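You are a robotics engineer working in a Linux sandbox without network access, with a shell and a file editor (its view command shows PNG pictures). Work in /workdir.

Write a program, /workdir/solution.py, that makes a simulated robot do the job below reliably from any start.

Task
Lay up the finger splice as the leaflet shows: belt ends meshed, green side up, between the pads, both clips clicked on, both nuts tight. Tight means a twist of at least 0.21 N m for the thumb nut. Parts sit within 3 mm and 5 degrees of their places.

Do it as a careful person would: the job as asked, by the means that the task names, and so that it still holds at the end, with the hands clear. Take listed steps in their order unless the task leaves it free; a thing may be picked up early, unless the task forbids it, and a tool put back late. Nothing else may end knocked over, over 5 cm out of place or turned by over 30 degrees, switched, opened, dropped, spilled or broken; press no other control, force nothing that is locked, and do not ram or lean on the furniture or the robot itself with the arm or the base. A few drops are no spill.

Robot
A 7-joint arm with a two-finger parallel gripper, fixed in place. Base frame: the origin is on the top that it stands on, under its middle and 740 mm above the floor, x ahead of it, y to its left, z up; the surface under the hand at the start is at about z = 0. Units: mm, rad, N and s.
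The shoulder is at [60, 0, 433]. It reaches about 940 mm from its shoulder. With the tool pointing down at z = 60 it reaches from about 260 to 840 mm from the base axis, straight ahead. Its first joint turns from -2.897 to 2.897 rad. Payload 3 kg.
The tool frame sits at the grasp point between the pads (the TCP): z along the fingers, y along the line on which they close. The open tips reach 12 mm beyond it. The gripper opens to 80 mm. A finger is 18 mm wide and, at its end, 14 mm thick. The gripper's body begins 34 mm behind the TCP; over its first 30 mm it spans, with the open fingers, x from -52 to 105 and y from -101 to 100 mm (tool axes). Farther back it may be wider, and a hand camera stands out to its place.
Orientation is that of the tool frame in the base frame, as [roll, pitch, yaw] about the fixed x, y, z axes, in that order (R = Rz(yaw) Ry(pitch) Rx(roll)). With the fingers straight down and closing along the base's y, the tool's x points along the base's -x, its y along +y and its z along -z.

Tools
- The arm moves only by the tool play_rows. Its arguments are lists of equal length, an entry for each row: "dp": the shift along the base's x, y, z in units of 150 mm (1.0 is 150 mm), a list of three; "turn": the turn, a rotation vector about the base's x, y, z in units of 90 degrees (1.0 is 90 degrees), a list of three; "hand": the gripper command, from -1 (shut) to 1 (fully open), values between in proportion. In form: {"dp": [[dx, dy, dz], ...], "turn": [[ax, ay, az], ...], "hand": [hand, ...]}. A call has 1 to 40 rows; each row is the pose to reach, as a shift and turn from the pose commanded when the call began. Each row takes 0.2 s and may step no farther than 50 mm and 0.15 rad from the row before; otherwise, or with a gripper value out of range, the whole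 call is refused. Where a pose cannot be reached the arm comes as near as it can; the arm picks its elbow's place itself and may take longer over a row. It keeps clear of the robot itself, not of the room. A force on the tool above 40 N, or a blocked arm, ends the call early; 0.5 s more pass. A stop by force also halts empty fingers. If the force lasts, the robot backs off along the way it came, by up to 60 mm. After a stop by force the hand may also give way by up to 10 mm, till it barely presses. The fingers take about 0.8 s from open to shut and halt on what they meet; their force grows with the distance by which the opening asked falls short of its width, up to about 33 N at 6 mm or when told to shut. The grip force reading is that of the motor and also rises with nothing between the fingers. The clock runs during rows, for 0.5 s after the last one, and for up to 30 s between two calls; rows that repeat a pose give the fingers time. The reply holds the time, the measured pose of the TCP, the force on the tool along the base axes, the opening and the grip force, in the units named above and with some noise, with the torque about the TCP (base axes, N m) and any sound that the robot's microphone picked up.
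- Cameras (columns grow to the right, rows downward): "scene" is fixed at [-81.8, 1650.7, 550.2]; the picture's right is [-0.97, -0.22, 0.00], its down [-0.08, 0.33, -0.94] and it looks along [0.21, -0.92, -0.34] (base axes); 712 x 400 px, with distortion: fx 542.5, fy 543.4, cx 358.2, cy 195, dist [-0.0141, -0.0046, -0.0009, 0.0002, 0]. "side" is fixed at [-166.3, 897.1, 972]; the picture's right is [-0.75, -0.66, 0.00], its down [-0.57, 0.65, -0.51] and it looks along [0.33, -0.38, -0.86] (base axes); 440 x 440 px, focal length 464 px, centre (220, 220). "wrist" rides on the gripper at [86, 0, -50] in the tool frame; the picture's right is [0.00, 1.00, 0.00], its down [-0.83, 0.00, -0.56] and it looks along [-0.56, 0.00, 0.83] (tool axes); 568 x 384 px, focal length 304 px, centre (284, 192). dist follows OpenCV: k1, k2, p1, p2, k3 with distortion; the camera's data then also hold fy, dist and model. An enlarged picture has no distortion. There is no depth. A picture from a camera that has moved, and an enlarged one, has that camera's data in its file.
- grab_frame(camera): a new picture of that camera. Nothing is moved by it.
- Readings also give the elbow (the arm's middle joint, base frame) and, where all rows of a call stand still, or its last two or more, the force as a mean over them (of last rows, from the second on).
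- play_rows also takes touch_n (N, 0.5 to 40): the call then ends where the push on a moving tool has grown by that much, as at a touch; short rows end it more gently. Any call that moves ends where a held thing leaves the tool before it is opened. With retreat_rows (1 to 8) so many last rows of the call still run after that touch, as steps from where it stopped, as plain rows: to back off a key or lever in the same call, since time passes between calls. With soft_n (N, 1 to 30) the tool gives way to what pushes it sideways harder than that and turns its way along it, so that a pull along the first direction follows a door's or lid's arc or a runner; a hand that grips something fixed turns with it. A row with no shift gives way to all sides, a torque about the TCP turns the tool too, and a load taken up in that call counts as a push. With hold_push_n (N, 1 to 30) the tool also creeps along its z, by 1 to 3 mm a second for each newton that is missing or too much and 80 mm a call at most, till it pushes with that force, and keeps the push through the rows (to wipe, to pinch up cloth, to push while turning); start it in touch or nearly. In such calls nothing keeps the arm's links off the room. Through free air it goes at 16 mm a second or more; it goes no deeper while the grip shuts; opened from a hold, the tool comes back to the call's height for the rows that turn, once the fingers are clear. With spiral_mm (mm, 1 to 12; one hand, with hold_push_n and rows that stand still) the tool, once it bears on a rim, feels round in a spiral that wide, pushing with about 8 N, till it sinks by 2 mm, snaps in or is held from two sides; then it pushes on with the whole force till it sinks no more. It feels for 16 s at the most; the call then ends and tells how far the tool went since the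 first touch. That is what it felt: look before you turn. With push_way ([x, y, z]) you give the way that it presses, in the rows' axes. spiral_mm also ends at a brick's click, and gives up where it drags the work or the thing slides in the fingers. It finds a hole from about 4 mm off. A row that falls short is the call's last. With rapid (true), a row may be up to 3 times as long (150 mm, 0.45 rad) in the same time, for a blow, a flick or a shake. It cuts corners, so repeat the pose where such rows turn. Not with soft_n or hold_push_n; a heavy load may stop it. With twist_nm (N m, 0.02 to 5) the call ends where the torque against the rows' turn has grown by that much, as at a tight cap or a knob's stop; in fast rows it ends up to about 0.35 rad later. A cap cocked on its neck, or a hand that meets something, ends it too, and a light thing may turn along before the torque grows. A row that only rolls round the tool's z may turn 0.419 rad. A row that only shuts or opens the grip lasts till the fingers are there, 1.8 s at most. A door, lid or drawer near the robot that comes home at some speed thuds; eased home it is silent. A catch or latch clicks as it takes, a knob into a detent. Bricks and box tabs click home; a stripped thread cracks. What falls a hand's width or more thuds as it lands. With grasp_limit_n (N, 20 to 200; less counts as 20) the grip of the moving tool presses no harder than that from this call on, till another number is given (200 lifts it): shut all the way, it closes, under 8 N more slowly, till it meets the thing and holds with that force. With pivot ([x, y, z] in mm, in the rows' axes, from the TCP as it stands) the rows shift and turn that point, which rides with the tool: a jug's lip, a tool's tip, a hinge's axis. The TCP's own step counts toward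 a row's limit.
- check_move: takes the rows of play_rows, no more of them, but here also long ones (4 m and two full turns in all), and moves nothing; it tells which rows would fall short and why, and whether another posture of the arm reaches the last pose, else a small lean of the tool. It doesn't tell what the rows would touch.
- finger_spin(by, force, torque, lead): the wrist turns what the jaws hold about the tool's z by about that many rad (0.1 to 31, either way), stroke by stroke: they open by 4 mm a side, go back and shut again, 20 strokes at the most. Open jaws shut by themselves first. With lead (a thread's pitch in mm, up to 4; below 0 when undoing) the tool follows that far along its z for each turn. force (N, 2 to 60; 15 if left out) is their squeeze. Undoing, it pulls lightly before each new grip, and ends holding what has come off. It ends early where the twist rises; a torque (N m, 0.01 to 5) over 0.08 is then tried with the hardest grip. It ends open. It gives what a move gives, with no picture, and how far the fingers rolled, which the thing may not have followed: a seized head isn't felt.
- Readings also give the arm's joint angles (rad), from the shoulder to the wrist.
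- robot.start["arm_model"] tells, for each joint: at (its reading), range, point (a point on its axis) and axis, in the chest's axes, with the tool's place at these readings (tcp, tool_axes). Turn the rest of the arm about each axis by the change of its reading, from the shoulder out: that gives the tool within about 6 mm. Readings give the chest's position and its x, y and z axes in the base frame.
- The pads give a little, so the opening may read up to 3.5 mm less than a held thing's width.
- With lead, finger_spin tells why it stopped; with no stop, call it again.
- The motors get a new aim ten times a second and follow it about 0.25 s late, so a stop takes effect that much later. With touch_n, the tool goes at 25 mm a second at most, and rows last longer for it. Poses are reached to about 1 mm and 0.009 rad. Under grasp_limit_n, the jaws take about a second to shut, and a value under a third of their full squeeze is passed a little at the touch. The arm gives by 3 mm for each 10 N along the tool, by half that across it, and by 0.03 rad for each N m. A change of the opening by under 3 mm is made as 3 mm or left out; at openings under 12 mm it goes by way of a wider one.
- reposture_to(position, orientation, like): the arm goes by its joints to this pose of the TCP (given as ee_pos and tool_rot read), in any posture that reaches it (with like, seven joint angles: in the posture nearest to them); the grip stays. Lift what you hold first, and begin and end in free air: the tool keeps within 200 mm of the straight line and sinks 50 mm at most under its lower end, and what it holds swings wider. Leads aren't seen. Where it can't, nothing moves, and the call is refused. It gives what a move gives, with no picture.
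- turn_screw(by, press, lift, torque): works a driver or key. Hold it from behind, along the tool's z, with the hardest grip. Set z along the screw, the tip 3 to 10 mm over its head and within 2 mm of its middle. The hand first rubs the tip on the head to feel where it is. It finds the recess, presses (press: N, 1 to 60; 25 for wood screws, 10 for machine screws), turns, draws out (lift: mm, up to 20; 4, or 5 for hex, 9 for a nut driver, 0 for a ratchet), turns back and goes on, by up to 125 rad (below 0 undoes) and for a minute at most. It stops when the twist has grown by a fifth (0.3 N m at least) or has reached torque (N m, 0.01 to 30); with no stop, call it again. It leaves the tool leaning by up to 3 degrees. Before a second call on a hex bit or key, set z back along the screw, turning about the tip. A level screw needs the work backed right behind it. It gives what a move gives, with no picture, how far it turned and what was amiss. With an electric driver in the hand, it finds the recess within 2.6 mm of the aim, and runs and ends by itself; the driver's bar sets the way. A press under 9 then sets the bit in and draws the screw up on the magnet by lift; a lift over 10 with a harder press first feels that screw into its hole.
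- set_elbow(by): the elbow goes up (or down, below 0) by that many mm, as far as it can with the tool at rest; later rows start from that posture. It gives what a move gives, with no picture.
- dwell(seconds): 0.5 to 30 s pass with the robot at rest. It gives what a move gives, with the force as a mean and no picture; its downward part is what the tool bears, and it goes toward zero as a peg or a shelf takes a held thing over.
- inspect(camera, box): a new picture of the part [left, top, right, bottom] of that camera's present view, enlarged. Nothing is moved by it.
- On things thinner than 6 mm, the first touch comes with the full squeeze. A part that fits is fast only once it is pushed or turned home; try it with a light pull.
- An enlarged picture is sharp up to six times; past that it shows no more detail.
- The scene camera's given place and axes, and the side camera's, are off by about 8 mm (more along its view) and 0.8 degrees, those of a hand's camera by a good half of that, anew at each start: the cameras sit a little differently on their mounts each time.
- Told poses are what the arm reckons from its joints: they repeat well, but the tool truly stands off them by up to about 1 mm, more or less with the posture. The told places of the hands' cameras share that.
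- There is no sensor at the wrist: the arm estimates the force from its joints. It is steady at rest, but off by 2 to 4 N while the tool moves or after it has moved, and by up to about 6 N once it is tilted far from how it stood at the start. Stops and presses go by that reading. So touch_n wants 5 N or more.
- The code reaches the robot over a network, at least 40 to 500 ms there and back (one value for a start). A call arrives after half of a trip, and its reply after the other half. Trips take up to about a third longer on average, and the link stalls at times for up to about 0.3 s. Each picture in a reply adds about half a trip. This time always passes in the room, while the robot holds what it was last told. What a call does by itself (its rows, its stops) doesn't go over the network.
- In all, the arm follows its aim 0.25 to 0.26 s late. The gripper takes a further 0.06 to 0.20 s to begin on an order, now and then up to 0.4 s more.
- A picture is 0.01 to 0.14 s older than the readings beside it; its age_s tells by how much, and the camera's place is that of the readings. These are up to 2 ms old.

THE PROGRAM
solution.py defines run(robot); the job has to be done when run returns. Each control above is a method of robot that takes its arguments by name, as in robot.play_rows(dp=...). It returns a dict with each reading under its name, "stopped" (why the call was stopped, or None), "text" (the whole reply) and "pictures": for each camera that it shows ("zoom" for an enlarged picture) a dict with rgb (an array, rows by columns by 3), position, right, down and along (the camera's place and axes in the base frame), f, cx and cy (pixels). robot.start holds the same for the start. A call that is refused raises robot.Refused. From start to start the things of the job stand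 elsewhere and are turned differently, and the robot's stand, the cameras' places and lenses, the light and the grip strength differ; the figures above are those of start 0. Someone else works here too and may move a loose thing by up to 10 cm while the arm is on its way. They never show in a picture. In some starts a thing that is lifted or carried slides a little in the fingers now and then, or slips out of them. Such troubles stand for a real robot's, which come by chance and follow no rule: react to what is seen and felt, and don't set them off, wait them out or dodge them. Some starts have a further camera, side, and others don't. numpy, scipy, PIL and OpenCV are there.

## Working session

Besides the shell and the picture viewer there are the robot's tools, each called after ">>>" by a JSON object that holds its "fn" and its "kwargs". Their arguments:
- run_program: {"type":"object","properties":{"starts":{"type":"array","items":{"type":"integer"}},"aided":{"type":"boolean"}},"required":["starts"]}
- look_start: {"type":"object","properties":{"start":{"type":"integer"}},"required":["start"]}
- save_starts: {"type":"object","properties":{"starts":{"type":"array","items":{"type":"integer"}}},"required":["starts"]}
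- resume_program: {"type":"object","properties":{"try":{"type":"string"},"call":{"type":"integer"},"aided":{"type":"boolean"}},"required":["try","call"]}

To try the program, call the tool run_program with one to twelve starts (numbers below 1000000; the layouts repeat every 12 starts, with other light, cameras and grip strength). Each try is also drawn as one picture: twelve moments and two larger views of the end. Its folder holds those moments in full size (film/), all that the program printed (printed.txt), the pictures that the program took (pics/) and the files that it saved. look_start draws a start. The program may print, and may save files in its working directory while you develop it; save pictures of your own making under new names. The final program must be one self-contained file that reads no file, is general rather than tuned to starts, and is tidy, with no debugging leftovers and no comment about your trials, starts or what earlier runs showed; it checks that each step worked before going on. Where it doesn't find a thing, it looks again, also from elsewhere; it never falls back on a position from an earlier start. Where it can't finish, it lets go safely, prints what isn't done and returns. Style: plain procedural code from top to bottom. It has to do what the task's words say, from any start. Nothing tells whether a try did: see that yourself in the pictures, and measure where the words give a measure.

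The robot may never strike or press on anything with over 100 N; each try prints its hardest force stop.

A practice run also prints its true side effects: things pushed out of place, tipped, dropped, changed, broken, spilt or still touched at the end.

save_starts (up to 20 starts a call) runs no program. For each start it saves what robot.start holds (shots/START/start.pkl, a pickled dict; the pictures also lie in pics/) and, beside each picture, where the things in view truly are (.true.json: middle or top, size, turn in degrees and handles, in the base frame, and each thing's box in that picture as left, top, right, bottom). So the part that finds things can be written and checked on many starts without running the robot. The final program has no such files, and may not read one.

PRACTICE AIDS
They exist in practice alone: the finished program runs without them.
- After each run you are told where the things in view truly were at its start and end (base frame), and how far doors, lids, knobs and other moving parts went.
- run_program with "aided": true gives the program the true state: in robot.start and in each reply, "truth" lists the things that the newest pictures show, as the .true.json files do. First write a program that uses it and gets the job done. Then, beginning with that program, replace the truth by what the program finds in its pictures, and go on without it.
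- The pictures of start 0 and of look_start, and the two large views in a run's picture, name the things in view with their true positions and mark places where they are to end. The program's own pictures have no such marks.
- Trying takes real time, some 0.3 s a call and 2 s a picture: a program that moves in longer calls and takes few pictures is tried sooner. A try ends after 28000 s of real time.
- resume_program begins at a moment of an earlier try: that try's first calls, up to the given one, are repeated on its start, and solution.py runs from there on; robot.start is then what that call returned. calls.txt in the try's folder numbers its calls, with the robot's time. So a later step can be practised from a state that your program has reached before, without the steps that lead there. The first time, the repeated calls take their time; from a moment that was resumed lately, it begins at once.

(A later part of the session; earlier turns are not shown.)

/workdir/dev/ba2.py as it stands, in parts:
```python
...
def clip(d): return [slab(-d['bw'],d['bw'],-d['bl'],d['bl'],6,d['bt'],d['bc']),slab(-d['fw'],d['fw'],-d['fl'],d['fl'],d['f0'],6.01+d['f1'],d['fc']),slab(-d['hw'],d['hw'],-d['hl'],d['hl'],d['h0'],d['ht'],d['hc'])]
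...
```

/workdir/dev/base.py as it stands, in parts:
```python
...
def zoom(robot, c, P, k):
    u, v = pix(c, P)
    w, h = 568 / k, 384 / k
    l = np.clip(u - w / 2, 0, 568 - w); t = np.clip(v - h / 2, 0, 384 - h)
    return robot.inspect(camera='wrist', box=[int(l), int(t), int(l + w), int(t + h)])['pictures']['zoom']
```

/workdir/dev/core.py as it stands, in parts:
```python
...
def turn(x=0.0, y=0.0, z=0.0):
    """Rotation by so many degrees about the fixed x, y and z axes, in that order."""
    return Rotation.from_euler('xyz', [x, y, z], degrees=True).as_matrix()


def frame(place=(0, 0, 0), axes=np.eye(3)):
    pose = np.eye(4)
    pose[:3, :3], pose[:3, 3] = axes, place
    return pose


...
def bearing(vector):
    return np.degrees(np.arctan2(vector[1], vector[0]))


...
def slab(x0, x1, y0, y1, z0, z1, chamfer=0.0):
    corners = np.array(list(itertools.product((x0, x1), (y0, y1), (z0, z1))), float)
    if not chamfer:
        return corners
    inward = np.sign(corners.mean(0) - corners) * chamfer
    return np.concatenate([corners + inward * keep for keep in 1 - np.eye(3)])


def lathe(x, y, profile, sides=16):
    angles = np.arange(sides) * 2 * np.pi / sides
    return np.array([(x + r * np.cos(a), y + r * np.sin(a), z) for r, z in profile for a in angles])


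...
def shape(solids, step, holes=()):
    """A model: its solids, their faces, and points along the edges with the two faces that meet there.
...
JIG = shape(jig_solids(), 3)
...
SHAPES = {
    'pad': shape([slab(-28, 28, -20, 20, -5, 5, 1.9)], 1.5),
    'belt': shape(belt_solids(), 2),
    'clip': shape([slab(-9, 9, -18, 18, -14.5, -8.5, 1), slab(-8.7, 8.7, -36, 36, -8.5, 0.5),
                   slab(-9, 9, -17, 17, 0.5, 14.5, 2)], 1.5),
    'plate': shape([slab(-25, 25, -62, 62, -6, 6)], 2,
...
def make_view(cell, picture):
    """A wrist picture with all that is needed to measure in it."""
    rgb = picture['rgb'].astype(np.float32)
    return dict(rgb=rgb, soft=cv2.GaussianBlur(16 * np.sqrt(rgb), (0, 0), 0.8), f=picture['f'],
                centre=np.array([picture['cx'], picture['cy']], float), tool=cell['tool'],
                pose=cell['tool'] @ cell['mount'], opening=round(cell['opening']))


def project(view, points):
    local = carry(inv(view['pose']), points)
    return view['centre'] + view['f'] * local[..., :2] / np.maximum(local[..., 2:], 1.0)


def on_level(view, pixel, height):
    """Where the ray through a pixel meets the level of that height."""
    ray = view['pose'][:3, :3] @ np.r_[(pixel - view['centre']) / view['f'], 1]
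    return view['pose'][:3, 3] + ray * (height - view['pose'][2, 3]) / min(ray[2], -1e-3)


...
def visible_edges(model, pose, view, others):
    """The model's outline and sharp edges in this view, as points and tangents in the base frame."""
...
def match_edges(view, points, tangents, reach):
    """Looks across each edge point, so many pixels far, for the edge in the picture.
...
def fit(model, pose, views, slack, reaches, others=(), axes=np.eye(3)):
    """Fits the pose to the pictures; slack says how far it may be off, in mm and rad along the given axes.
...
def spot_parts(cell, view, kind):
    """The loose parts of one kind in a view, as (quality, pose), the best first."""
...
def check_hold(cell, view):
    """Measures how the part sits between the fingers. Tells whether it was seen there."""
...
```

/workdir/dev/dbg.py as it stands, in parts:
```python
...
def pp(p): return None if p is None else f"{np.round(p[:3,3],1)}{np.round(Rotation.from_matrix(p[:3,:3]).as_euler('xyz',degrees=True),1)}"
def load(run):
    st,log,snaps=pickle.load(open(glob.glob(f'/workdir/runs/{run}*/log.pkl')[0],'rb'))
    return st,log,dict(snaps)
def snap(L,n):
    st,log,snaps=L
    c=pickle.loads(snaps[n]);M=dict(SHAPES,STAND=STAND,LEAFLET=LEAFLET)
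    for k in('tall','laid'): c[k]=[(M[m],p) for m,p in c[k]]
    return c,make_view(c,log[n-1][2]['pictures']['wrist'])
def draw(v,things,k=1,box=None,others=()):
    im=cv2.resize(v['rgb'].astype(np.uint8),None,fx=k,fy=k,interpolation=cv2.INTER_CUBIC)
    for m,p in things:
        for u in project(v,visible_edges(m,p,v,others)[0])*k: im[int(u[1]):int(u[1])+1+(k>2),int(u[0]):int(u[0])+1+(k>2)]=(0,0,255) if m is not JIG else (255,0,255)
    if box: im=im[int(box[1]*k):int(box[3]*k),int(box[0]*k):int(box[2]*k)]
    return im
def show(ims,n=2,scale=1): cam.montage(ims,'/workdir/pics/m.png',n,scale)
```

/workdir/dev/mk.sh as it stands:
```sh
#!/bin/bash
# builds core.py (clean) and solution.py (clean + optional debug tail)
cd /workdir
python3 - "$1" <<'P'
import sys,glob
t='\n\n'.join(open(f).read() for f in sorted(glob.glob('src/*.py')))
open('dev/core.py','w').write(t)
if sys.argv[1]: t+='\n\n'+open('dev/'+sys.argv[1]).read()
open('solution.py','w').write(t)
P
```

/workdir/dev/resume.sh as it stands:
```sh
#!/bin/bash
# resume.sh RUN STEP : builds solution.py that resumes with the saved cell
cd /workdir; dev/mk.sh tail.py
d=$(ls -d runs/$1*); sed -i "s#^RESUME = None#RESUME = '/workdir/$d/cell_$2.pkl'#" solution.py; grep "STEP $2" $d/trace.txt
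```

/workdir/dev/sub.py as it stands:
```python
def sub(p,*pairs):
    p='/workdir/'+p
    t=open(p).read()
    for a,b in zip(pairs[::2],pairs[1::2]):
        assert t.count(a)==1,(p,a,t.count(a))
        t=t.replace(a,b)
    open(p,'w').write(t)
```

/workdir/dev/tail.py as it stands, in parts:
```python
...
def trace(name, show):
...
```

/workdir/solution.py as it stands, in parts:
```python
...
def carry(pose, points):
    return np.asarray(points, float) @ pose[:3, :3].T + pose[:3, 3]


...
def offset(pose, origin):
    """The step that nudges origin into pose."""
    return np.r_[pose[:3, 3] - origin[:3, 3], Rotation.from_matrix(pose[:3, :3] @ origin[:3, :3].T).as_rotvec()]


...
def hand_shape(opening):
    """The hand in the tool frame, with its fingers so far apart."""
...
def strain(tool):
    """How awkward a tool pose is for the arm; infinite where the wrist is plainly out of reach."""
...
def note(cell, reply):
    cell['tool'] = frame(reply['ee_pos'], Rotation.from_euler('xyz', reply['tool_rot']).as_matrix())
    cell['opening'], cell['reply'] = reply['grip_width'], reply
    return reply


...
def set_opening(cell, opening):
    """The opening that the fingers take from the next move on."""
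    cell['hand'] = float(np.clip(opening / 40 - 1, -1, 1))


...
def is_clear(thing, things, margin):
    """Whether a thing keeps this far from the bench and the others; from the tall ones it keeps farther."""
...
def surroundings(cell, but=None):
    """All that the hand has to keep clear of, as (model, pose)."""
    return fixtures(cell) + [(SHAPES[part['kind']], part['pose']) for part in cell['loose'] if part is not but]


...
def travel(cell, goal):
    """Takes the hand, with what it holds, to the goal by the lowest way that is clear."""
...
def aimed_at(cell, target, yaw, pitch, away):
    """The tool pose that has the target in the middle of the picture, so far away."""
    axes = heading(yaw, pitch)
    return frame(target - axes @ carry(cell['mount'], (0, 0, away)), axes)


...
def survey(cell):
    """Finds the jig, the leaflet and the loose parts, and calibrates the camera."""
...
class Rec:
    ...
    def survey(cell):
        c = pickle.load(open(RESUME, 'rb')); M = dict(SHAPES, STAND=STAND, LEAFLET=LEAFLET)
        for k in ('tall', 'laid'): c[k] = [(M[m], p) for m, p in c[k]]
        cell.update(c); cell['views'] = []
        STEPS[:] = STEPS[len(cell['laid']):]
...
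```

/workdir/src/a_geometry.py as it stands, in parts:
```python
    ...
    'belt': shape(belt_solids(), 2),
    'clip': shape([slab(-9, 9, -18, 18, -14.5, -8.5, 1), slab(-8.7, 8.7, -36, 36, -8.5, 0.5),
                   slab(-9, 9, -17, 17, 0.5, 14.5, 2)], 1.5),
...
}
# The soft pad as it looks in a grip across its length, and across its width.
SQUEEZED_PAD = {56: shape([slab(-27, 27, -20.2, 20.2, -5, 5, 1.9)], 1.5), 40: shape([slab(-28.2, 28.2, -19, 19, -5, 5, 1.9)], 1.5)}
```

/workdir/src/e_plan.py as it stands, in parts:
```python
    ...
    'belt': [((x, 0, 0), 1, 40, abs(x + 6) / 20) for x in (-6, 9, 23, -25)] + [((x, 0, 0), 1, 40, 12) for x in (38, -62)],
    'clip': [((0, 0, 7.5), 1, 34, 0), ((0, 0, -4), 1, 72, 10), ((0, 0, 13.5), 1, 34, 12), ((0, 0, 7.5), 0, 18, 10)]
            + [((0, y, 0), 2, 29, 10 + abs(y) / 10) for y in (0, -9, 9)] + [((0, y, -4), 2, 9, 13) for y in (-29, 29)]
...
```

>>> {"fn": "resume_program", "kwargs": {"try": "013_start0", "call": 61}}

```text
start 0: the program ran to its end; ended at 419 s after 217 calls; force stops 0; side effects: none; picture: runs/014_start0/film.png
truly, at the start (base frame, mm): fingered belt end middle [119.0, 717.0, 17.0], turned -51.0 degrees; silicone pad middle [131.0, 269.0, 5.0], turned -39.0 degrees; fingered belt end middle [176.0, 763.0, 17.0], turned -51.0 degrees; silicone pad middle [242.0, 49.0, 5.0], turned 158.0 degrees; pressure plate middle [376.0, -34.0, 6.0], turned 65.0 degrees; hold-down clip middle [363.0, 694.0, 14.0], turned -77.0 degrees; thumb nut middle [379.0, 233.0, 9.0], turned -58.0 degrees; hold-down clip middle [348.0, 619.0, 14.0], turned -118.0 degrees; thumb nut middle [274.0, 154.0, 9.0], turned -57.0 degrees; leaflet middle [567.0, 428.0, 133.0], turned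 -101.0 degrees
truly, at the end (base frame, mm): fingered belt end middle [230.0, 517.0, 29.0], turned -90.0 degrees; silicone pad middle [229.0, 450.0, 21.0], turned -90.0 degrees; fingered belt end middle [230.0, 384.0, 29.0], turned 90.0 degrees; silicone pad middle [242.0, 49.0, 5.0], turned 158.0 degrees; pressure plate middle [376.0, -34.0, 6.0], turned 65.0 degrees; hold-down clip middle [45.0, 470.0, 14.0], turned -46.0 degrees; thumb nut middle [379.0, 233.0, 9.0], turned -58.0 degrees; hold-down clip middle [348.0, 619.0, 14.0], turned -118.0 degrees; thumb nut middle [274.0, 154.0, 9.0], turned -57.0 degrees; belt rest middle [136.0, 743.0, 7.0], turned -51.0 degrees
Stopped: the clip would not go in. Not done: upper pad, pressure plate, back nut, front nut
```

```bash
cd /workdir; cut -c1-200 runs/014*/trace.txt | head -110
```

```text
[0 0s] STEP 2 belt
[1 0s] choose_grasp belt polar [786.06  81.86  15.56  14.41 -13.87  46.07] w 40 open 62 cost 1.7 final True 
[3 124s] reposture [163.1 591.1 360. ][180.    0.  -52.1] 
[5 128s] look_again True [169.7 759.   15.7][ -0.   -0.1 -51.2] 
[6 128s] choose_grasp belt polar [770.44  82.06  23.1    7.21  -6.78  46.7 ] w 40 open 62 cost 0.8 final True 
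[8 130s] look_again True [169.5 759.1  16.1][ -0.   -0.  -51.2] 
[9 130s] choose_grasp belt polar [770.5   82.08  23.47   7.28  -6.81  46.76] w 40 open 62 cost 0.8 final True 
[13 139s] pick_up True opening 39.0 held [6.4 0.  6.4][180.  10.   0.] 
[14 139s] check_hold True [6.  0.3 6.4][-179.8   10.2    0.2] sup 0.90 
[19 148s] check_hold True [6.2 0.3 6.3][-179.9   10.1    0.2] sup 0.91 
[19 148s] local_jig [ 0.01 -0.68  0.17  0.09  0.04 -0.01] 
[20 152s] lowered belt 0.03 [-0.05 -0.01  0.03 -0.11 -0.18  0.13] time: 152.0 | ee_pos: [229.2, 378.7, 35.4] | ft_force: [-0.1, -0.5, 3.2] | ft_torque: [0.01, 0.11, -0.01] | grip_width: 39.0 | grasp_f
[23 156s] local_jig [-0.19 -0.74 -0.1  -0.07  0.06  0.04] 
[23 156s] seated? belt [ 0.17 -0.18  0.51  0.22 -0.71 -0.01] 0.87
[23 156s] fit_part =========== belt done 
[23 156s] STEP 3 clip
[24 156s] choose_grasp clip polar [757.67  66.5   25.66   0.05   0.01 -53.4 ] w 18 open 40 cost 10.0 final False 
[27 167s] look_again True [362.4 694.3  13.6][  0.   -0.  102.7] 
[28 167s] choose_grasp clip polar [757.3   66.46  25.61   0.05   0.02 -53.79] w 18 open 40 cost 10.0 final False 
[32 175s] pick_up True opening 17.4 held [ 0.  0. 12.][-180.    0.   90.] 
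[33 175s] check_hold True [-0.2  0.2 12.3][-179.4   -0.2   89.8] sup 0.91 
[36 181s] check_hold True [-0.1  0.3 12.4][-179.7   -0.2   89.7] sup 0.95 
[40 189s] set_down [ 44.3 469.8  14.8][  -0.3    0.  -137.5] 
[41 189s] choose_grasp clip polar [470.02  91.91  15.33   0.18  -0.24 130.63] w 72 open 80 cost 10.0 final False 
[43 194s] look_again True [ 44.1 469.6  12.6][   0.    -0.1 -137.4] 
[44 194s] choose_grasp clip polar [469.89  91.93  14.02   0.04   0.07 130.65] w 72 open 80 cost 10.0 final False 
[48 203s] pick_up True opening 71.8 held [-0.   0.   1.4][-180.    0. -180.] 
[49 203s] check_hold True [-0.7  0.2  0.5][-179.9    1.9 -179.7] sup 0.82 
[52 208s] check_hold True [-0.6  0.2  0.4][-179.8    1.8 -179.8] sup 0.81 
[56 216s] set_down [ 44.2 470.   14.4][  0.1  -0.1 132.2] 
[57 216s] choose_grasp clip polar [470.25  91.92  14.87   0.12   0.    40.29] w 72 open 80 cost 10.0 final False 
[59 218s] look_again True [ 45.  469.4  12.2][ -0.   -0.1 131.4] 
[60 218s] choose_grasp clip polar [469.68  91.83  14.02   0.02  -0.07  39.61] w 72 open 80 cost 10.0 final False 
[64 226s] pick_up True opening 71.5 held [0.  0.  1.8][180.   0. 180.] 
[65 226s] check_hold True [0.3 0.3 1.2][-179.9    2.  -180. ] sup 0.84 
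[68 228s] check_hold True [0.1 0.3 1.4][-179.8    2.   180. ] sup 0.81 
[72 236s] set_down [ 43.6 469.9  14.7][  0.1   0.  131.6] 
[73 236s] choose_grasp clip polar [470.17  92.    15.15   0.03   0.09  39.59] w 72 open 80 cost 10.0 final False 
[75 238s] look_again True [ 45.  469.7  12.2][ -0.   -0.1 135.2] 
[76 238s] choose_grasp clip polar [469.93  91.83  14.02   0.03  -0.07  43.33] w 72 open 80 cost 10.0 final False 
[80 246s] pick_up True opening 71.8 held [-0.   0.   1.8][-180.    0. -180.] 
[81 246s] check_hold True [-0.5  0.3  0.9][179.9   1.6 180. ] sup 0.80 
[84 248s] check_hold True [-0.5  0.3  0.9][179.9   1.8 179.9] sup 0.80 
[88 256s] set_down [ 44.2 470.2  14.9][  0.1  -0.4 135.4] 
[89 256s] choose_grasp clip polar [470.5   91.92  15.45   0.36  -0.23  43.48] w 72 open 80 cost 10.0 final False 
[91 258s] look_again True [ 44.2 469.6  12.6][ -0.   -0.1 132.4] 
[92 258s] choose_grasp clip polar [469.82  91.92  14.02   0.01  -0.07  40.52] w 72 open 80 cost 10.0 final False 
[96 266s] pick_up True opening 71.8 held [ 0.  -0.   1.5][-180.    0. -180.] 
[97 266s] check_hold True [0.3 0.2 1.3][-179.6    1.8  179.9] sup 0.82 
[100 268s] check_hold True [0.3 0.2 1.3][-179.6    1.9  179.8] sup 0.79 
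[104 276s] set_down [ 44.1 469.7  15.3][  0.1  -0.3 132.6] 
[105 276s] choose_grasp clip polar [469.92  91.93  15.75   0.23  -0.15  40.65] w 72 open 80 cost 10.0 final False 
[107 278s] look_again True [ 44.1 469.5  12.1][ -0.   -0.1 132.4] 
[108 278s] choose_grasp clip polar [469.73  91.94  14.02   0.04  -0.08  40.51] w 72 open 80 cost 10.0 final False 
[112 286s] pick_up True opening 71.8 held [-0. -0.  2.][180.   0. 180.] 
[113 286s] check_hold True [-0.3  0.2  1.2][-179.8    2.   180. ] sup 0.80 
[116 288s] check_hold True [-0.2  0.2  1.2][-179.8    2.2  179.9] sup 0.80 
[120 296s] set_down [ 44.2 469.6  15.3][ -0.1   0.1 132.5] 
[121 296s] choose_grasp clip polar [469.85  91.92  15.83  -0.1   -0.01  40.55] w 72 open 80 cost 10.0 final False 
[123 298s] look_again True [ 44.3 469.6  12.2][ -0.   -0.1 132.9] 
[124 298s] choose_grasp clip polar [469.88  91.91  14.01   0.03  -0.06  40.97] w 72 open 80 cost 10.0 final False 
[128 307s] pick_up True opening 71.8 held [0.  0.  1.8][180.   0. 180.] 
[129 307s] check_hold True [-0.6  0.2  1. ][-179.6    1.9 -179.8] sup 0.81 
[132 309s] check_hold True [-0.6  0.2  1. ][-179.5    1.9 -179.9] sup 0.81 
[136 316s] set_down [ 44.2 469.5  14.7][  0.1  -0.  132.8] 
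[137 316s] choose_grasp clip polar [469.74  91.93  15.24   0.1    0.05  40.89] w 72 open 80 cost 10.0 final False 
[139 318s] look_again True [ 46.2 467.5  12. ][ -0.   -0.1 132.5] 
[140 318s] choose_grasp clip polar [467.71  91.69  14.02   0.04  -0.08  40.83] w 72 open 80 cost 10.0 final False 
[144 327s] pick_up True opening 71.8 held [0. 0. 2.][180.   0. 180.] 
[145 327s] check_hold True [-0.7  0.3  1.1][-179.6    1.8 -179.8] sup 0.80 
[148 328s] check_hold True [-0.7  0.3  1.1][-179.5    1.9 -179.9] sup 0.80 
[152 336s] set_down [ 44.5 469.3  15.8][  0.1  -0.  132.3] 
[153 336s] choose_grasp clip polar [469.51  91.89  16.27   0.09   0.05  40.4 ] w 72 open 80 cost 10.0 final False 
[155 338s] look_again True [ 45.8 468.4  12.2][ -0.   -0.1 132.2] 
[156 338s] choose_grasp clip polar [468.64  91.73  14.02   0.04  -0.09  40.42] w 72 open 80 cost 10.0 final False 
[160 347s] pick_up True opening 71.8 held [-0.   0.   1.9][180.   0. 180.] 
[161 347s] check_hold True [-0.6  0.3  1. ][-179.9    1.  -180. ] sup 0.90 
[164 349s] check_hold True [-0.6  0.3  1. ][-179.9    0.9  180. ] sup 0.91 
[168 356s] set_down [ 43.9 468.9  15.4][  0.    0.1 132.3] 
[169 356s] choose_grasp clip polar [469.22  91.97  15.89  -0.02   0.07  40.33] w 72 open 80 cost 10.0 final False 
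[171 358s] look_again True [ 43.4 469.7  12.3][ -0.   -0.  132.3] 
[172 358s] choose_grasp clip polar [470.02  92.02  14.01  -0.01  -0.04  40.29] w 72 open 80 cost 10.0 final False 
[176 367s] pick_up True opening 71.8 held [0.  0.  1.7][180.   0. 180.] 
[177 367s] check_hold True [-0.2  0.3  1.1][180.   2. 180.] sup 0.82 
[180 369s] check_hold True [-0.2  0.3  1.1][-180.     2.1  180. ] sup 0.79 
[184 377s] set_down [ 43.6 469.2  14.8][  0.1   0.1 132.4] 
[185 377s] choose_grasp clip polar [469.45  92.01  15.26  -0.01   0.11  40.37] w 72 open 80 cost 10.0 final False 
[187 378s] look_again True [ 44.9 468.   12.4][ -0.   -0.1 132.2] 
[188 378s] choose_grasp clip polar [468.25  91.84  14.01   0.03  -0.06  40.38] w 72 open 80 cost 10.0 final False 
[192 387s] pick_up True opening 71.5 held [ 0.  -0.   1.6][180.   0. 180.] 
[193 387s] check_hold True [-0.2  0.3  1.4][-179.7    2.  -179.9] sup 0.79 
[196 389s] check_hold True [-0.2  0.3  1.5][-179.7    2.  -179.9] sup 0.79 
[200 397s] set_down [ 43.8 469.   14.8][ -0.   -0.1 132.3] 
[201 397s] choose_grasp clip polar [469.29  91.98  15.33   0.06  -0.12  40.29] w 72 open 80 cost 10.0 final False 
[203 399s] look_again True [ 45.  469.1  12. ][ -0.   -0.1 134.3] 
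[204 399s] choose_grasp clip polar [469.33  91.84  14.02   0.03  -0.06  42.5 ] w 72 open 80 cost 10.0 final False 
[208 408s] pick_up True opening 71.8 held [ 0. -0.  2.][-180.    0. -180.] 
[209 408s] check_hold True [-0.5  0.1  1.5][-179.8    1.6  180. ] sup 0.78 
[212 410s] check_hold True [-0.4  0.2  1.4][-179.7    1.7  179.9] sup 0.79 
[216 418s] set_down [ 43.9 469.5  15.2][  0.   -0.2 134.4] 
```

```bash
cd /workdir; cat > /tmp/t6.py <<'P'
import sys; sys.path.insert(0,'/workdir/dev')
from dbg import *
L=load('014_start0');ims=[]
for n in (27,43,33,49):
    c,v=snap(L,n)
    if c['held']: check_hold(c,v);p=v['tool']@c['held']['pose']
    else: p=spot_parts(c,v,'clip')[0][1]
    u=project(v,p[:3,3]);k=5 if not c['held'] else 2.5;w,h=380/k,230/k;u=np.clip(u,(w,h),(568-w,384-h))
    ims.append(draw(v,[(SHAPES['clip'],p)],k,(u[0]-w,u[1]-h,u[0]+w,u[1]+h)))
show(ims,2)
P
python3 /tmp/t6.py
```

```text
(no output)
```

View /workdir/pics/m.png

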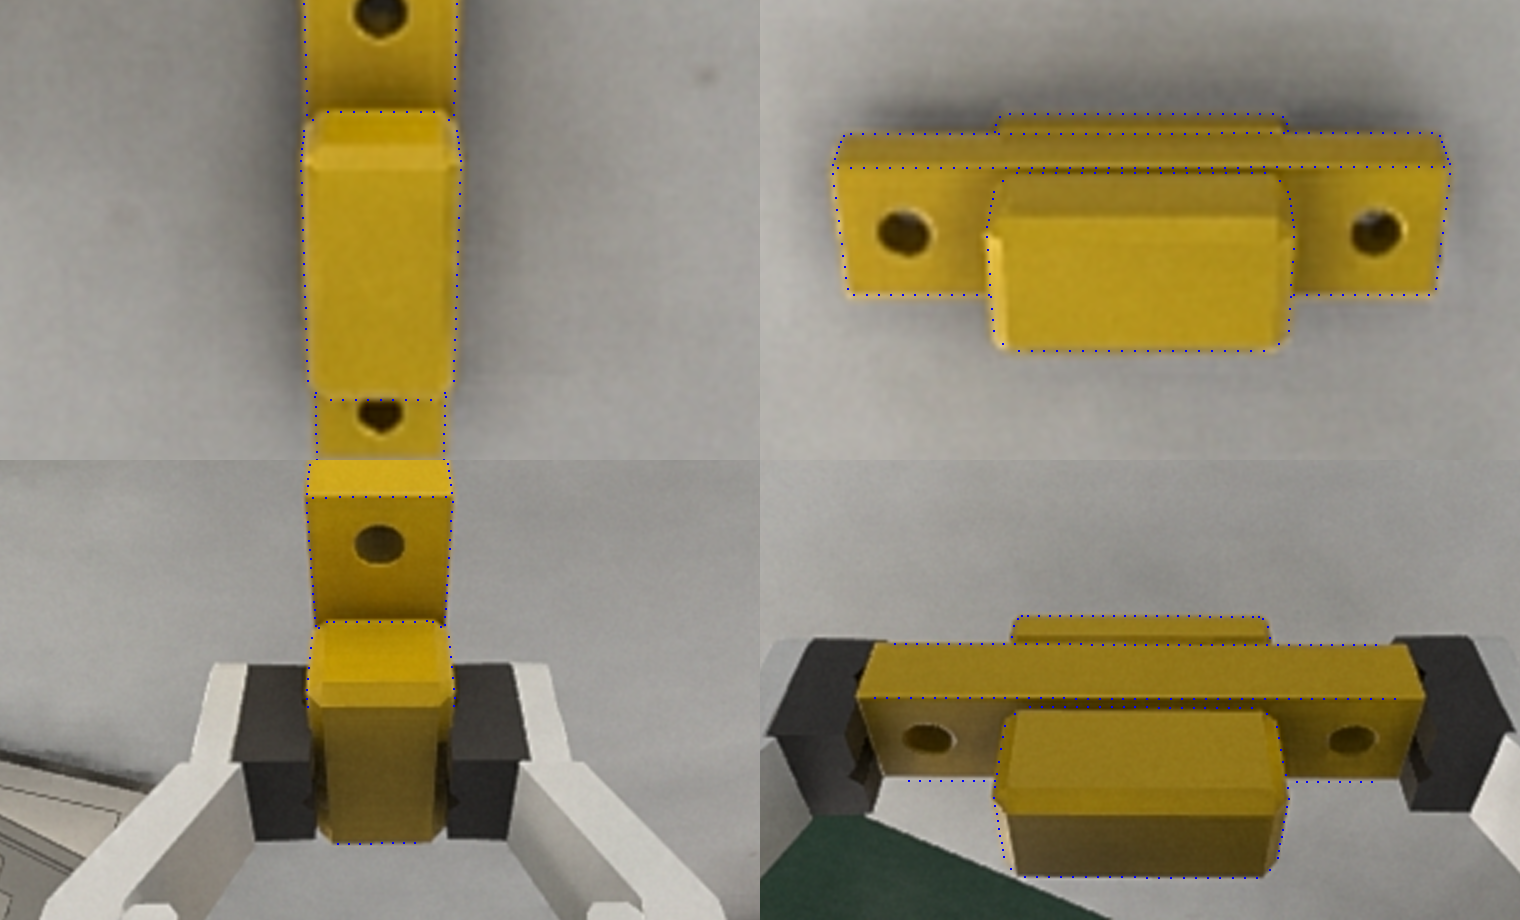

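```bash
cd /workdir; cat > dev/dims.py <<'P'
from dbg import *
def dims(make,x0,data,steps=(.4,.2,.1)):
    """data: list of (view, pose, slack, axes)"""
    def cost(x,show=False):
        m=make(*x);e=[]
        for i,(v,p,sl,ax) in enumerate(data):
            q,s=fit(m,p,[v],sl,(3,2,2),axes=ax)
            P,T=visible_edges(m,q,v,());_,miss,st=match_edges(v,P,T,2)
            w=np.clip((st-1.5)/10,0,1);e.append((w*np.minimum(miss**2,1)).sum()/w.sum())
            if show: print('  ',pp(q),pp(inv(v['tool'])@q),round(s,2),round(e[-1]**.5,2));data[i]=(v,q,sl,ax)
        return np.mean(e)
    x=np.array(x0,float);best=cost(x,True)
    for st in steps:
        for i in range(len(x)):
            for d in (st,-st):
                moved=False
                while True:
                    y=x.copy();y[i]+=d;c=cost(y)
                    if c<best-1e-4: x,best,moved=y,c,True
                    else: break
                if moved: break
        print(x,best)
    cost(x,True);return x
P
cat > /tmp/t7.py <<'P'
import sys; sys.path.insert(0,'/workdir/dev')
from dims import *
L=load('014_start0');D=[]
for n in (27,43,59,33,49,161):
    c,v=snap(L,n)
    if c['held']: check_hold(c,v);D.append((v,v['tool']@c['held']['pose'],(3,1,2,.02,.003,.02),v['tool'][:3,:3]));
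    else:
        p=spot_parts(c,v,'clip')[0][1];p=frame(on_level(v,project(v,p[:3,3]),14.0),turn(z=bearing(p[:,0])));D.append((v,p,(5,5,.02,.001,.001,.05),np.eye(3)))
    if c['held']: p=D[-1][1];D[-1]=(v,frame(p[:3,3],turn(z=bearing(p[:,0]))))+D[-1][2:]
def make(fw,fl,fc,bw,bl,b0,b1,hw,hl,hc,r,y):
    return shape([slab(-fw,fw,-fl,fl,-14.5,b0,fc),slab(-bw,bw,-bl,bl,b0,b1),slab(-hw,hw,-hl,hl,b1,14.5,hc)],1.5,[(0,s*y,b1,r,1) for s in(-1,1)])
dims(make,[9,18,1,8.7,36,-8.5,.5,9,17,2,3,28],D)
P
python3 /tmp/t7.py
```

```text
   [362.2 694.2  14. ][  0.   -0.  102.7] [ -0.1  -0.4 106.9][179.7  -0.2  90.2] 0.84 0.52
   [ 44.7 470.2  14. ][ 0.   0.  42.5] [ 0.4 -0.3 96.5][179.8  -0.    0.1] 0.67 0.65
   [ 45.5 468.8  14. ][  0.   -0.  131.5] [ 1.5 -0.  96.2][-179.9    0.1 -179.4] 0.77 0.63
   [363.1 693.9  73.1][  0.    0.2 102.7] [-0.3  0.3 12.4][-179.9   -0.2   89.8] 0.9 0.49
   [ 44.  469.4  73.9][  -0.    -0.  -137.8] [-0.4  0.2  0.3][-179.9   -0.1 -179.5] 0.8 0.56
   [ 45.3 467.9  73.4][  0.4  -0.  132.4] [-0.4  0.3  0.9][-179.8    0.   180. ] 0.83 0.51
[ 9.8 17.6  0.2  8.7 37.2 -8.1  0.5  8.6 17.   2.   3.  28. ] 0.21579083972152036
[ 9.8 17.2  0.2  8.7 37.2 -8.3  0.3  8.6 17.   2.2  2.8 27.8] 0.1881433513618491
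[ 9.8 17.3  0.2  8.7 37.2 -8.3  0.3  8.6 17.   2.2  2.9 27.9] 0.17819932635492
   [362.  694.2  14. ][  0.   -0.  102.7] [  0.1  -0.5 106.9][179.7  -0.2  90.2] 0.8 0.51
   [ 44.6 470.1  14. ][ 0.   0.  42.6] [ 0.3 -0.3 96.5][179.8  -0.    0.1] 0.71 0.42
   [ 45.6 468.7  14. ][  0.   -0.  131.4] [ 1.7 -0.  96.2][-179.9    0.1 -179.3] 0.78 0.4
   [362.4 693.8  73.6][  0.    0.3 102.8] [ 0.5  0.3 11.9][-179.8   -0.3   89.7] 0.72 0.48
   [ 44.6 470.   74.5][   0.    -0.  -137.7] [ 0.5  0.2 -0.3][-179.9   -0.1 -179.6] 0.87 0.33
   [ 45.8 467.3  74. ][  0.4   0.  132.4] [0.4 0.3 0.3][-179.8   -0.   179.9] 0.87 0.36
```

```bash
cd /workdir; dev/resume.sh 013 2; cat >> solution.py <<'P'

def real_run(robot):
    cell = dict(robot=robot); survey(cell); note(cell, robot.start); cell['aim'] = cell['tool']
    out = {}
    set_opening(cell, 80)
    for kind, at in (('clip', (363, 694, 14)), ('nut', (274, 154, 9)), ('plate', (376, -34, 6)), ('stud', carry(cell['jig'], (0, 48, 55))), ('pin', carry(cell['jig'], (-122, 28, 40)))):
        out[kind] = []
        for yaw, pitch in ((-60, 0), (20, 20), (100, -10), (160, 25))[:4 if kind in SHAPES else 2]:
            tool = aimed_at(cell, np.array(at, float), bearing(at) + yaw, pitch, 190)
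            if strain(tool) < 3 and is_clear((hand_shape(80), tool), surroundings(cell), 10) and travel(cell, tool):
                w = {'clip': 75, 'nut': 47, 'plate': 130}.get(kind, 47)
                pic = robot.inspect(camera='wrist', box=[284 - w, 192 - int(w * .8), 284 + w, 192 + int(w * .8)])['pictures']['zoom']
                out[kind].append((cell['tool'], cell['mount'], pic))
    pickle.dump((out, cell['jig']), open('zoom.pkl', 'wb'))
    print({k: len(v) for k, v in out.items()}, pic['rgb'].shape, pic['f'], pic['cx'], pic['cy'], offset(frame(pic['position'], np.c_[pic['right'], pic['down'], pic['along']]), cell['tool'] @ cell['mount']) * U)
P
```

```text
[61 118s] STEP 2 belt
```

>>> {"fn": "resume_program", "kwargs": {"try": "013_start0", "call": 61}}

```text
start 0: the program ran to its end; ended at 176 s after 23 calls; force stops 0; side effects: none; picture: runs/015_start0/film.png
truly, at the start (base frame, mm): fingered belt end middle [119.0, 717.0, 17.0], turned -51.0 degrees; silicone pad middle [131.0, 269.0, 5.0], turned -39.0 degrees; fingered belt end middle [176.0, 763.0, 17.0], turned -51.0 degrees; silicone pad middle [242.0, 49.0, 5.0], turned 158.0 degrees; pressure plate middle [376.0, -34.0, 6.0], turned 65.0 degrees; hold-down clip middle [363.0, 694.0, 14.0], turned -77.0 degrees; thumb nut middle [379.0, 233.0, 9.0], turned -58.0 degrees; hold-down clip middle [348.0, 619.0, 14.0], turned -118.0 degrees; thumb nut middle [274.0, 154.0, 9.0], turned -57.0 degrees; leaflet middle [567.0, 428.0, 133.0], turned -101.0 degrees
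truly, at the end (base frame, mm): fingered belt end middle [230.0, 517.0, 29.0], turned -90.0 degrees; silicone pad middle [229.0, 450.0, 21.0], turned -90.0 degrees; fingered belt end middle [171.0, 759.0, 17.0], turned -51.0 degrees; silicone pad middle [242.0, 49.0, 5.0], turned 158.0 degrees; pressure plate middle [376.0, -34.0, 6.0], turned 65.0 degrees; hold-down clip middle [363.0, 694.0, 14.0], turned -77.0 degrees; thumb nut middle [379.0, 233.0, 9.0], turned -58.0 degrees; hold-down clip middle [348.0, 619.0, 14.0], turned -118.0 degrees; thumb nut middle [274.0, 154.0, 9.0], turned -57.0 degrees; leaflet middle [567.0, 428.0, 133.0], turned -101.0 degrees; belt rest middle [137.0, 744.0, 7.0], turned -51.0 degrees
{'clip': 3, 'nut': 1, 'plate': 3, 'stud': 2, 'pin': 1} (384, 568, 3) 1576.0 284.0 192.0 [  1.28  -0.31 -11.77  -0.09   0.08   0.22]
```

```bash
cd /workdir; cat > /tmp/t8.py <<'P'
import sys; sys.path.insert(0,'/workdir/dev')
from dims import *
out,jig=pickle.load(open('runs/015_start0/zoom.pkl','rb'))
V={k:[make_view(dict(tool=t,mount=m,opening=80),p) for t,m,p in v] for k,v in out.items()}
P={'clip':frame((363,694,14.5),turn(z=-77)),'nut':frame((274,154,9)),'plate':frame((376,-34,6),turn(z=65))}
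if __name__=='__main__':
  ims=[]
  for k in V:
    for v in V[k][:3 if k=='clip' else 2]:
        m=SHAPES.get(k,JIG);p,s=fit(m,P.get(k,jig),[v],(2,2,.05,.001,.001,.03 if k in P else .0001),(15,9,6,4));print(k,pp(p),s)
        ims.append(draw(v,[(m,p)],1))
  show(ims,3)
P
python3 /tmp/t8.py
```

```text
clip [361.6 694.6  14.5][ -0.   -0.  -77.3] 0.5617021276595745
clip [361.5 693.8  14.5][ -0.   -0.  -76.8] 0.4963235294117647
clip [362.  693.6  14.5][  0.    0.  -77.3] 0.7137546468401487
nut [272.3 153.4   9. ][ 0.  -0.   0.2] 0.5263157894736842
plate [376.3 -33.2   6. ][ 0.  -0.  65.7] 0.5746031746031746
plate [375.5 -33.2   6. ][-0.   0.  65.6] 0.4756944444444444
stud [229.6 450.4  -0.4][-0.1 -0.  90.2] 0.616580310880829
stud [228.7 450.7  -0.4][-0.1 -0.1 90.2] 0.6633165829145728
pin [229.2 450.5  -0.4][-0.1 -0.  90.2] 0.8592592592592593
```

View /workdir/pics/m.png

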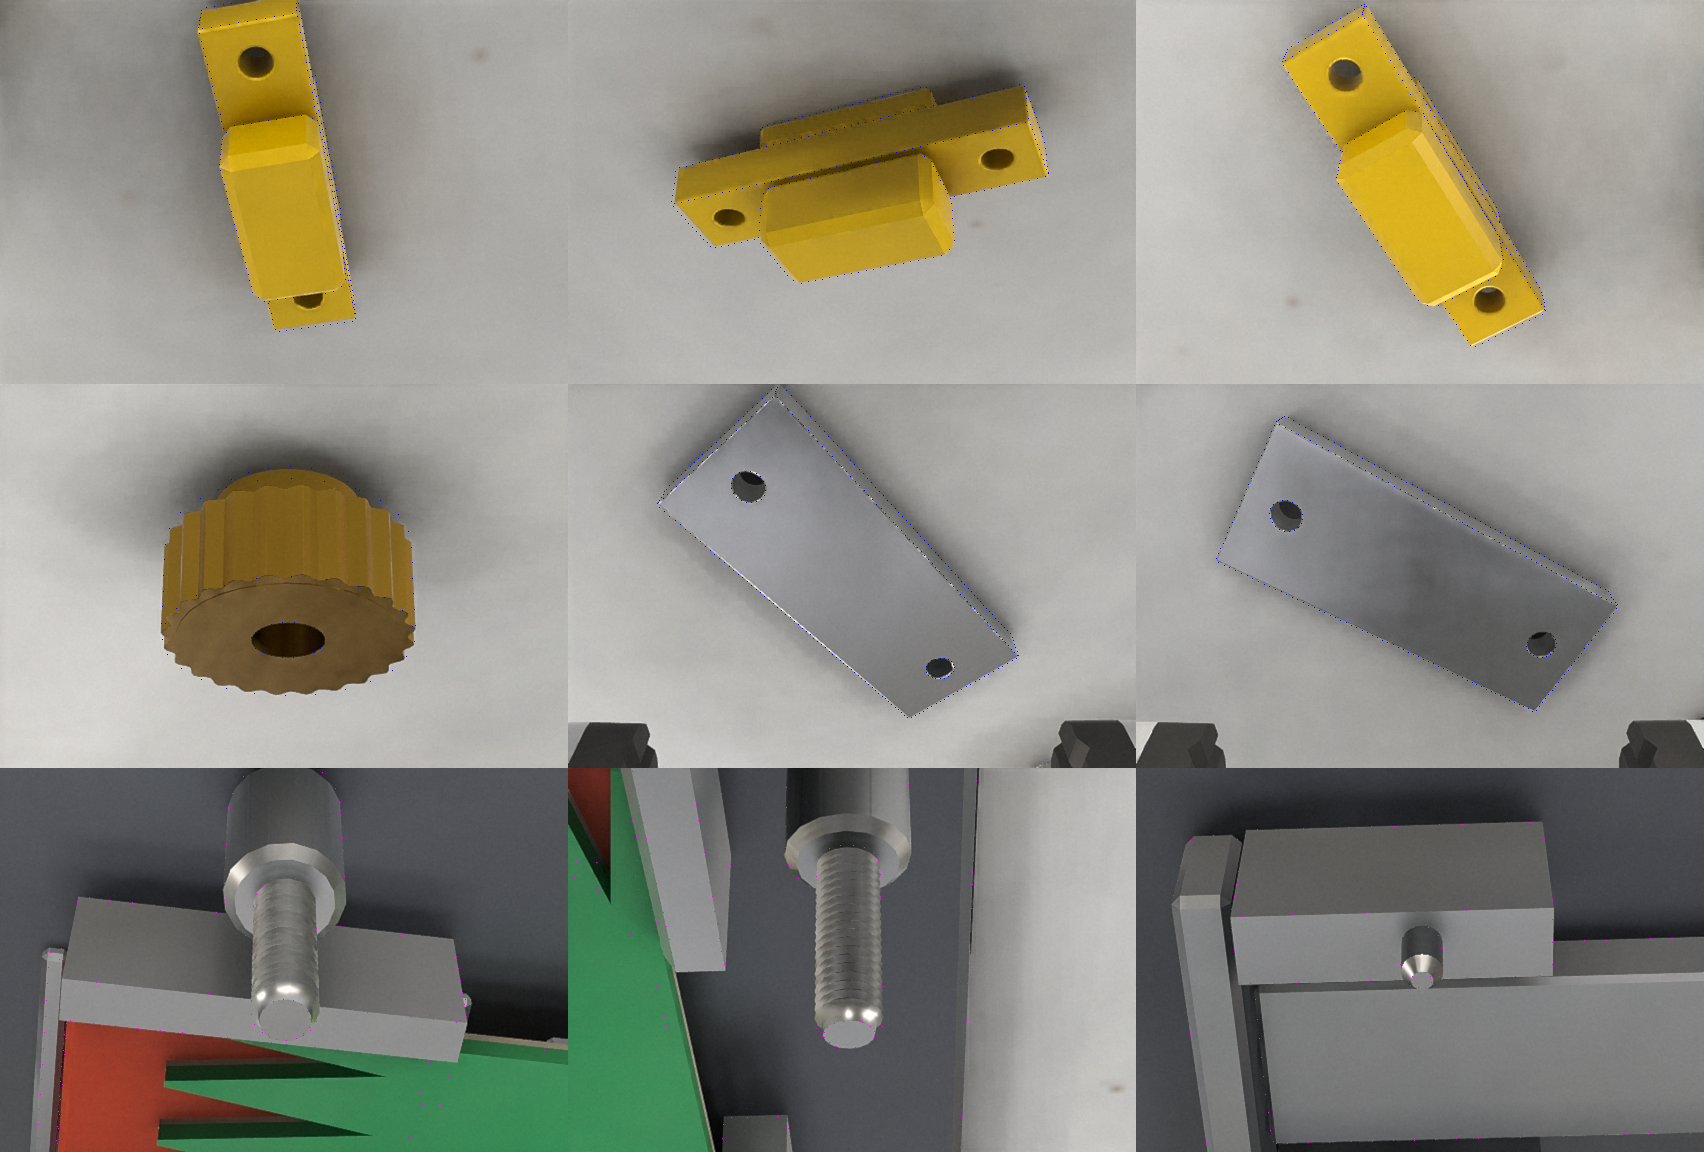

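```bash
cd /workdir; sed -i 's/def dims(make,x0,data,steps=(.4,.2,.1))/def dims(make,x0,data,steps=(.4,.2,.1),R=2)/; s/sl,(3,2,2),axes=ax/sl,(2*R,R,R),axes=ax/; s/match_edges(v,P,T,2)/match_edges(v,P,T,R)/; s/np.minimum(miss\*\*2,1)/np.minimum(miss**2,R*R\/4)/' dev/dims.py; cat > /tmp/t9.py <<'P'
import sys; sys.path.insert(0,'/tmp')
from t8 import *
def data(k,z): 
    return [(v,fit(SHAPES[k],frame(np.r_[P[k][:2,3],z],P[k][:3,:3]),[v],(2,2,.02,.001,.001,.03),(15,9,6,4))[0],(2,2,.02,.001,.001,.03),np.eye(3)) for v in V[k]]
if sys.argv[1]=='a':
  def make(fw,fl,fc,bw,bl,b0,b1,hw,hl,hc,r,y,top):
    return shape([slab(-fw,fw,-fl,fl,-14.5,b0,fc),slab(-bw,bw,-bl,bl,b0,b1),slab(-hw,hw,-hl,hl,b1,top,hc)],1.5,[(0,s*y,b1,r,1) for s in(-1,1)])
  dims(make,[9,18,1,8.7,36,-8.5,.5,9,17,2,3,28,14.5],data('clip',14.0),R=5)
else:
  def make(w,l,c,r,y): return shape([slab(-w,w,-l,l,-6,6,c)],2,[(0,s*y,6,r,1) for s in(-1,1)])
  dims(make,[25,62,.5,5.1,48],data('plate',5.8),R=4)
  def make(R,h,hr,r,top): return shape([lathe(0,0,[(R,h),(R,top)],24),lathe(0,0,[(hr,-9),(hr,h)],24)],2,[(0,0,top,r,1)])
  dims(make,[15,-4,10,4.35,9],data('nut',8.8),R=7)
P
python3 /tmp/t9.py a > /tmp/a.txt & python3 /tmp/t9.py b; wait; cat /tmp/a.txt
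```

```text
   [376.3 -33.3   5.8][ 0.  -0.  65.8] [-18.2   0.8  96. ][179.9  -0.1  49.2] 0.73 0.77
   [375.4 -33.1   5.8][-0.   0.  65.6] [-17.8   0.1  96.1][-175.1    8.6 -150.4] 0.79 0.67
   [375.5 -33.4   5.8][-0.  -0.  65.4] [-17.8  -0.1  96.4][155.2  -0.1 -90.5] 0.84 0.64
[25.  62.   0.5  4.7 48. ] 0.3243524414414191
[24.8 62.   0.5  4.7 48. ] 0.3183018850664839
[24.9 61.9  0.5  4.7 47.9] 0.29647950127040595
   [376.3 -33.2   5.8][ 0.  -0.  65.7] [-18.1   0.7  96. ][179.9  -0.1  49.3] 0.79 0.61
   [375.4 -33.2   5.8][-0.   0.  65.6] [-17.7   0.1  96.1][-175.1    8.6 -150.4] 0.91 0.47
   [375.7 -33.4   5.8][ 0.  -0.  65.3] [-17.7  -0.1  96.4][155.2  -0.1 -90.5] 0.88 0.54
   [271.9 153.3   8.8][ 0.  -0.   0.5] [-18.1   0.4  96.9][-176.    25.     9.6] 0.42 2.0
[15.   -4.    9.6   4.35  9.  ] 3.382095528617497
[14.8  -4.    9.4   4.35  8.8 ] 3.089726205226224
[14.8  -4.    9.6   4.35  8.8 ] 3.015558216164171
   [271.8 153.2   8.8][ 0.  -0.   0.7] [-18.2   0.4  97. ][-176.1   25.1    9.3] 0.4 1.74
   [361.8 694.6  14. ][ -0.   -0.  -77.3] [-16.6   0.1  95.8][ 179.8    0.1 -100.4] 0.57 1.19
   [361.4 694.4  14. ][ -0.   0. -77.] [-17.1   0.9  96.6][172.5  18.7 -21.9] 0.59 1.29
   [361.9 693.7  14. ][  0.    0.  -77.3] [-18.    0.1  96.2][171.3  -4.8  60.1] 0.77 0.86
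[ 7.8 18.   0.6  8.7 35.6 -8.5  0.5  9.  17.   2.   3.  28.  14.5] 0.8791201609380134
[ 7.8 18.   0.8  8.9 35.6 -8.1  0.5  9.  16.8  2.2  3.  27.8 14.7] 0.747989088897196
[ 7.9 18.   0.9  8.8 35.6 -8.3  0.5  9.  16.9  2.2  3.1 27.8 14.6] 0.6180088023109901
   [361.6 694.5  14. ][ -0.    0.  -77.3] [-16.4   0.   95.8][ 179.8    0.1 -100.4] 0.71 0.98
   [361.3 694.2  14. ][ -0.   -0.  -77.2] [-16.9   1.   96.5][172.6  18.8 -21.7] 0.8 0.66
   [362.  693.7  14. ][  0.    0.  -77.2] [-17.8   0.1  96.3][171.3  -4.8  60.1] 0.82 0.68
```

```bash
cd /workdir; cat > /tmp/e.py <<'P'
import sys; sys.path.insert(0,'/workdir/dev')
from sub import sub
t=open('/workdir/src/a_geometry.py').read()
a=t.index("    'clip': shape");b=t.index('# The soft pad')
sub('src/a_geometry.py',t[a:b],'''    'clip': shape([slab(-8, 8, -18, 18, -14.5, -8.3, 0.9), slab(-8.8, 8.8, -35.7, 35.7, -8.3, 0.4),
                   slab(-9, 9, -17, 17, 0.4, 14.5, 2.2)], 1.5,
                  [(0, y, z, 3.05, up) for y in (-28, 28) for z, up in ((-8.3, -1), (0.4, 1))]),
    'plate': shape([slab(-24.8, 24.8, -61.8, 61.8, -5.85, 5.85)], 2,
                   [(0, y, 5.85 * up, 4.75, up) for y in (-48, 48) for up in (-1, 1)]),
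    'nut': shape([lathe(0, 0, [(14.8, -4), (14.8, 8.9)], 24), lathe(0, 0, [(9.6, -9), (9.6, -4)], 24)], 2,
                 [(0, 0, 8.9 * up, 4.35, up) for up in (-1, 1)]),
}
''')
sub('src/e_plan.py',"[((0, 0, 7.5), 1, 34, 0), ((0, 0, -4), 1, 72, 10), ((0, 0, 13.5), 1, 34, 12), ((0, 0, 7.5), 0, 18, 10)]",
"[((0, 0, 9.5), 1, 34, 0), ((0, 0, 11.5), 1, 34, 1), ((0, 0, 13.5), 1, 34, 12), ((0, 0, -4), 1, 72, 11), ((0, 0, 7.5), 0, 18, 10)]")
P
python3 /tmp/e.py; dev/resume.sh 014 3; sed -n '83,86p' runs/014*/calls.txt;  cat > dev/tr.sh <<'P'
#!/bin/bash
# tr.sh RUN [from] [to] [width]: short trace
f=$(ls /workdir/runs/$1*/trace.txt | head -1)
sed -n "${2:-1},${3:-60}p" $f | sed -E 's/ +/ /g; s/\[ /[/g; s/ time: [0-9.]+ \| ee_pos: \[[^]]*\]//; s/ \| ft_torque: \[[^]]*\]//; s/ \| grasp_force: [0-9.]+//; s/choose_grasp/cg/; s/look_again/la/; s/check_hold/ch/; s/local_jig/lj/' | cut -c1-${4:-170}
P
chmod +x dev/tr.sh
```

```text
[23 156s] STEP 3 clip
83 156.1 s play_rows
84 156.3 s grab_frame
85 156.7 s check_move
86 162.5 s play_rows
```

>>> {"fn": "resume_program", "kwargs": {"try": "014_start0", "call": 84}}

```text
start 0: the program ran to its end; ended at 840 s after 492 calls; force stops 0; side effects: none; picture: runs/016_start0/film.png
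truly, at the start (base frame, mm): fingered belt end middle [119.0, 717.0, 17.0], turned -51.0 degrees; silicone pad middle [131.0, 269.0, 5.0], turned -39.0 degrees; fingered belt end middle [176.0, 763.0, 17.0], turned -51.0 degrees; silicone pad middle [242.0, 49.0, 5.0], turned 158.0 degrees; pressure plate middle [376.0, -34.0, 6.0], turned 65.0 degrees; hold-down clip middle [363.0, 694.0, 14.0], turned -77.0 degrees; thumb nut middle [379.0, 233.0, 9.0], turned -58.0 degrees; hold-down clip middle [348.0, 619.0, 14.0], turned -118.0 degrees; thumb nut middle [274.0, 154.0, 9.0], turned -57.0 degrees; leaflet middle [567.0, 428.0, 133.0], turned -101.0 degrees
truly, at the end (base frame, mm): fingered belt end middle [230.0, 517.0, 29.0], turned -90.0 degrees; fingered belt end middle [230.0, 384.0, 29.0], turned 90.0 degrees; silicone pad middle [242.0, 49.0, 5.0], turned 158.0 degrees; pressure plate middle [376.0, -34.0, 6.0], turned 65.0 degrees; hold-down clip middle [44.0, 470.0, 14.0], turned -30.0 degrees; thumb nut middle [379.0, 233.0, 9.0], turned -58.0 degrees; hold-down clip middle [348.0, 619.0, 14.0], turned -118.0 degrees; thumb nut middle [274.0, 154.0, 9.0], turned -57.0 degrees; belt rest middle [136.0, 743.0, 7.0], turned -51.0 degrees
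Stopped: the clip would not go in. Not done: pressure plate, back nut, front nut
```

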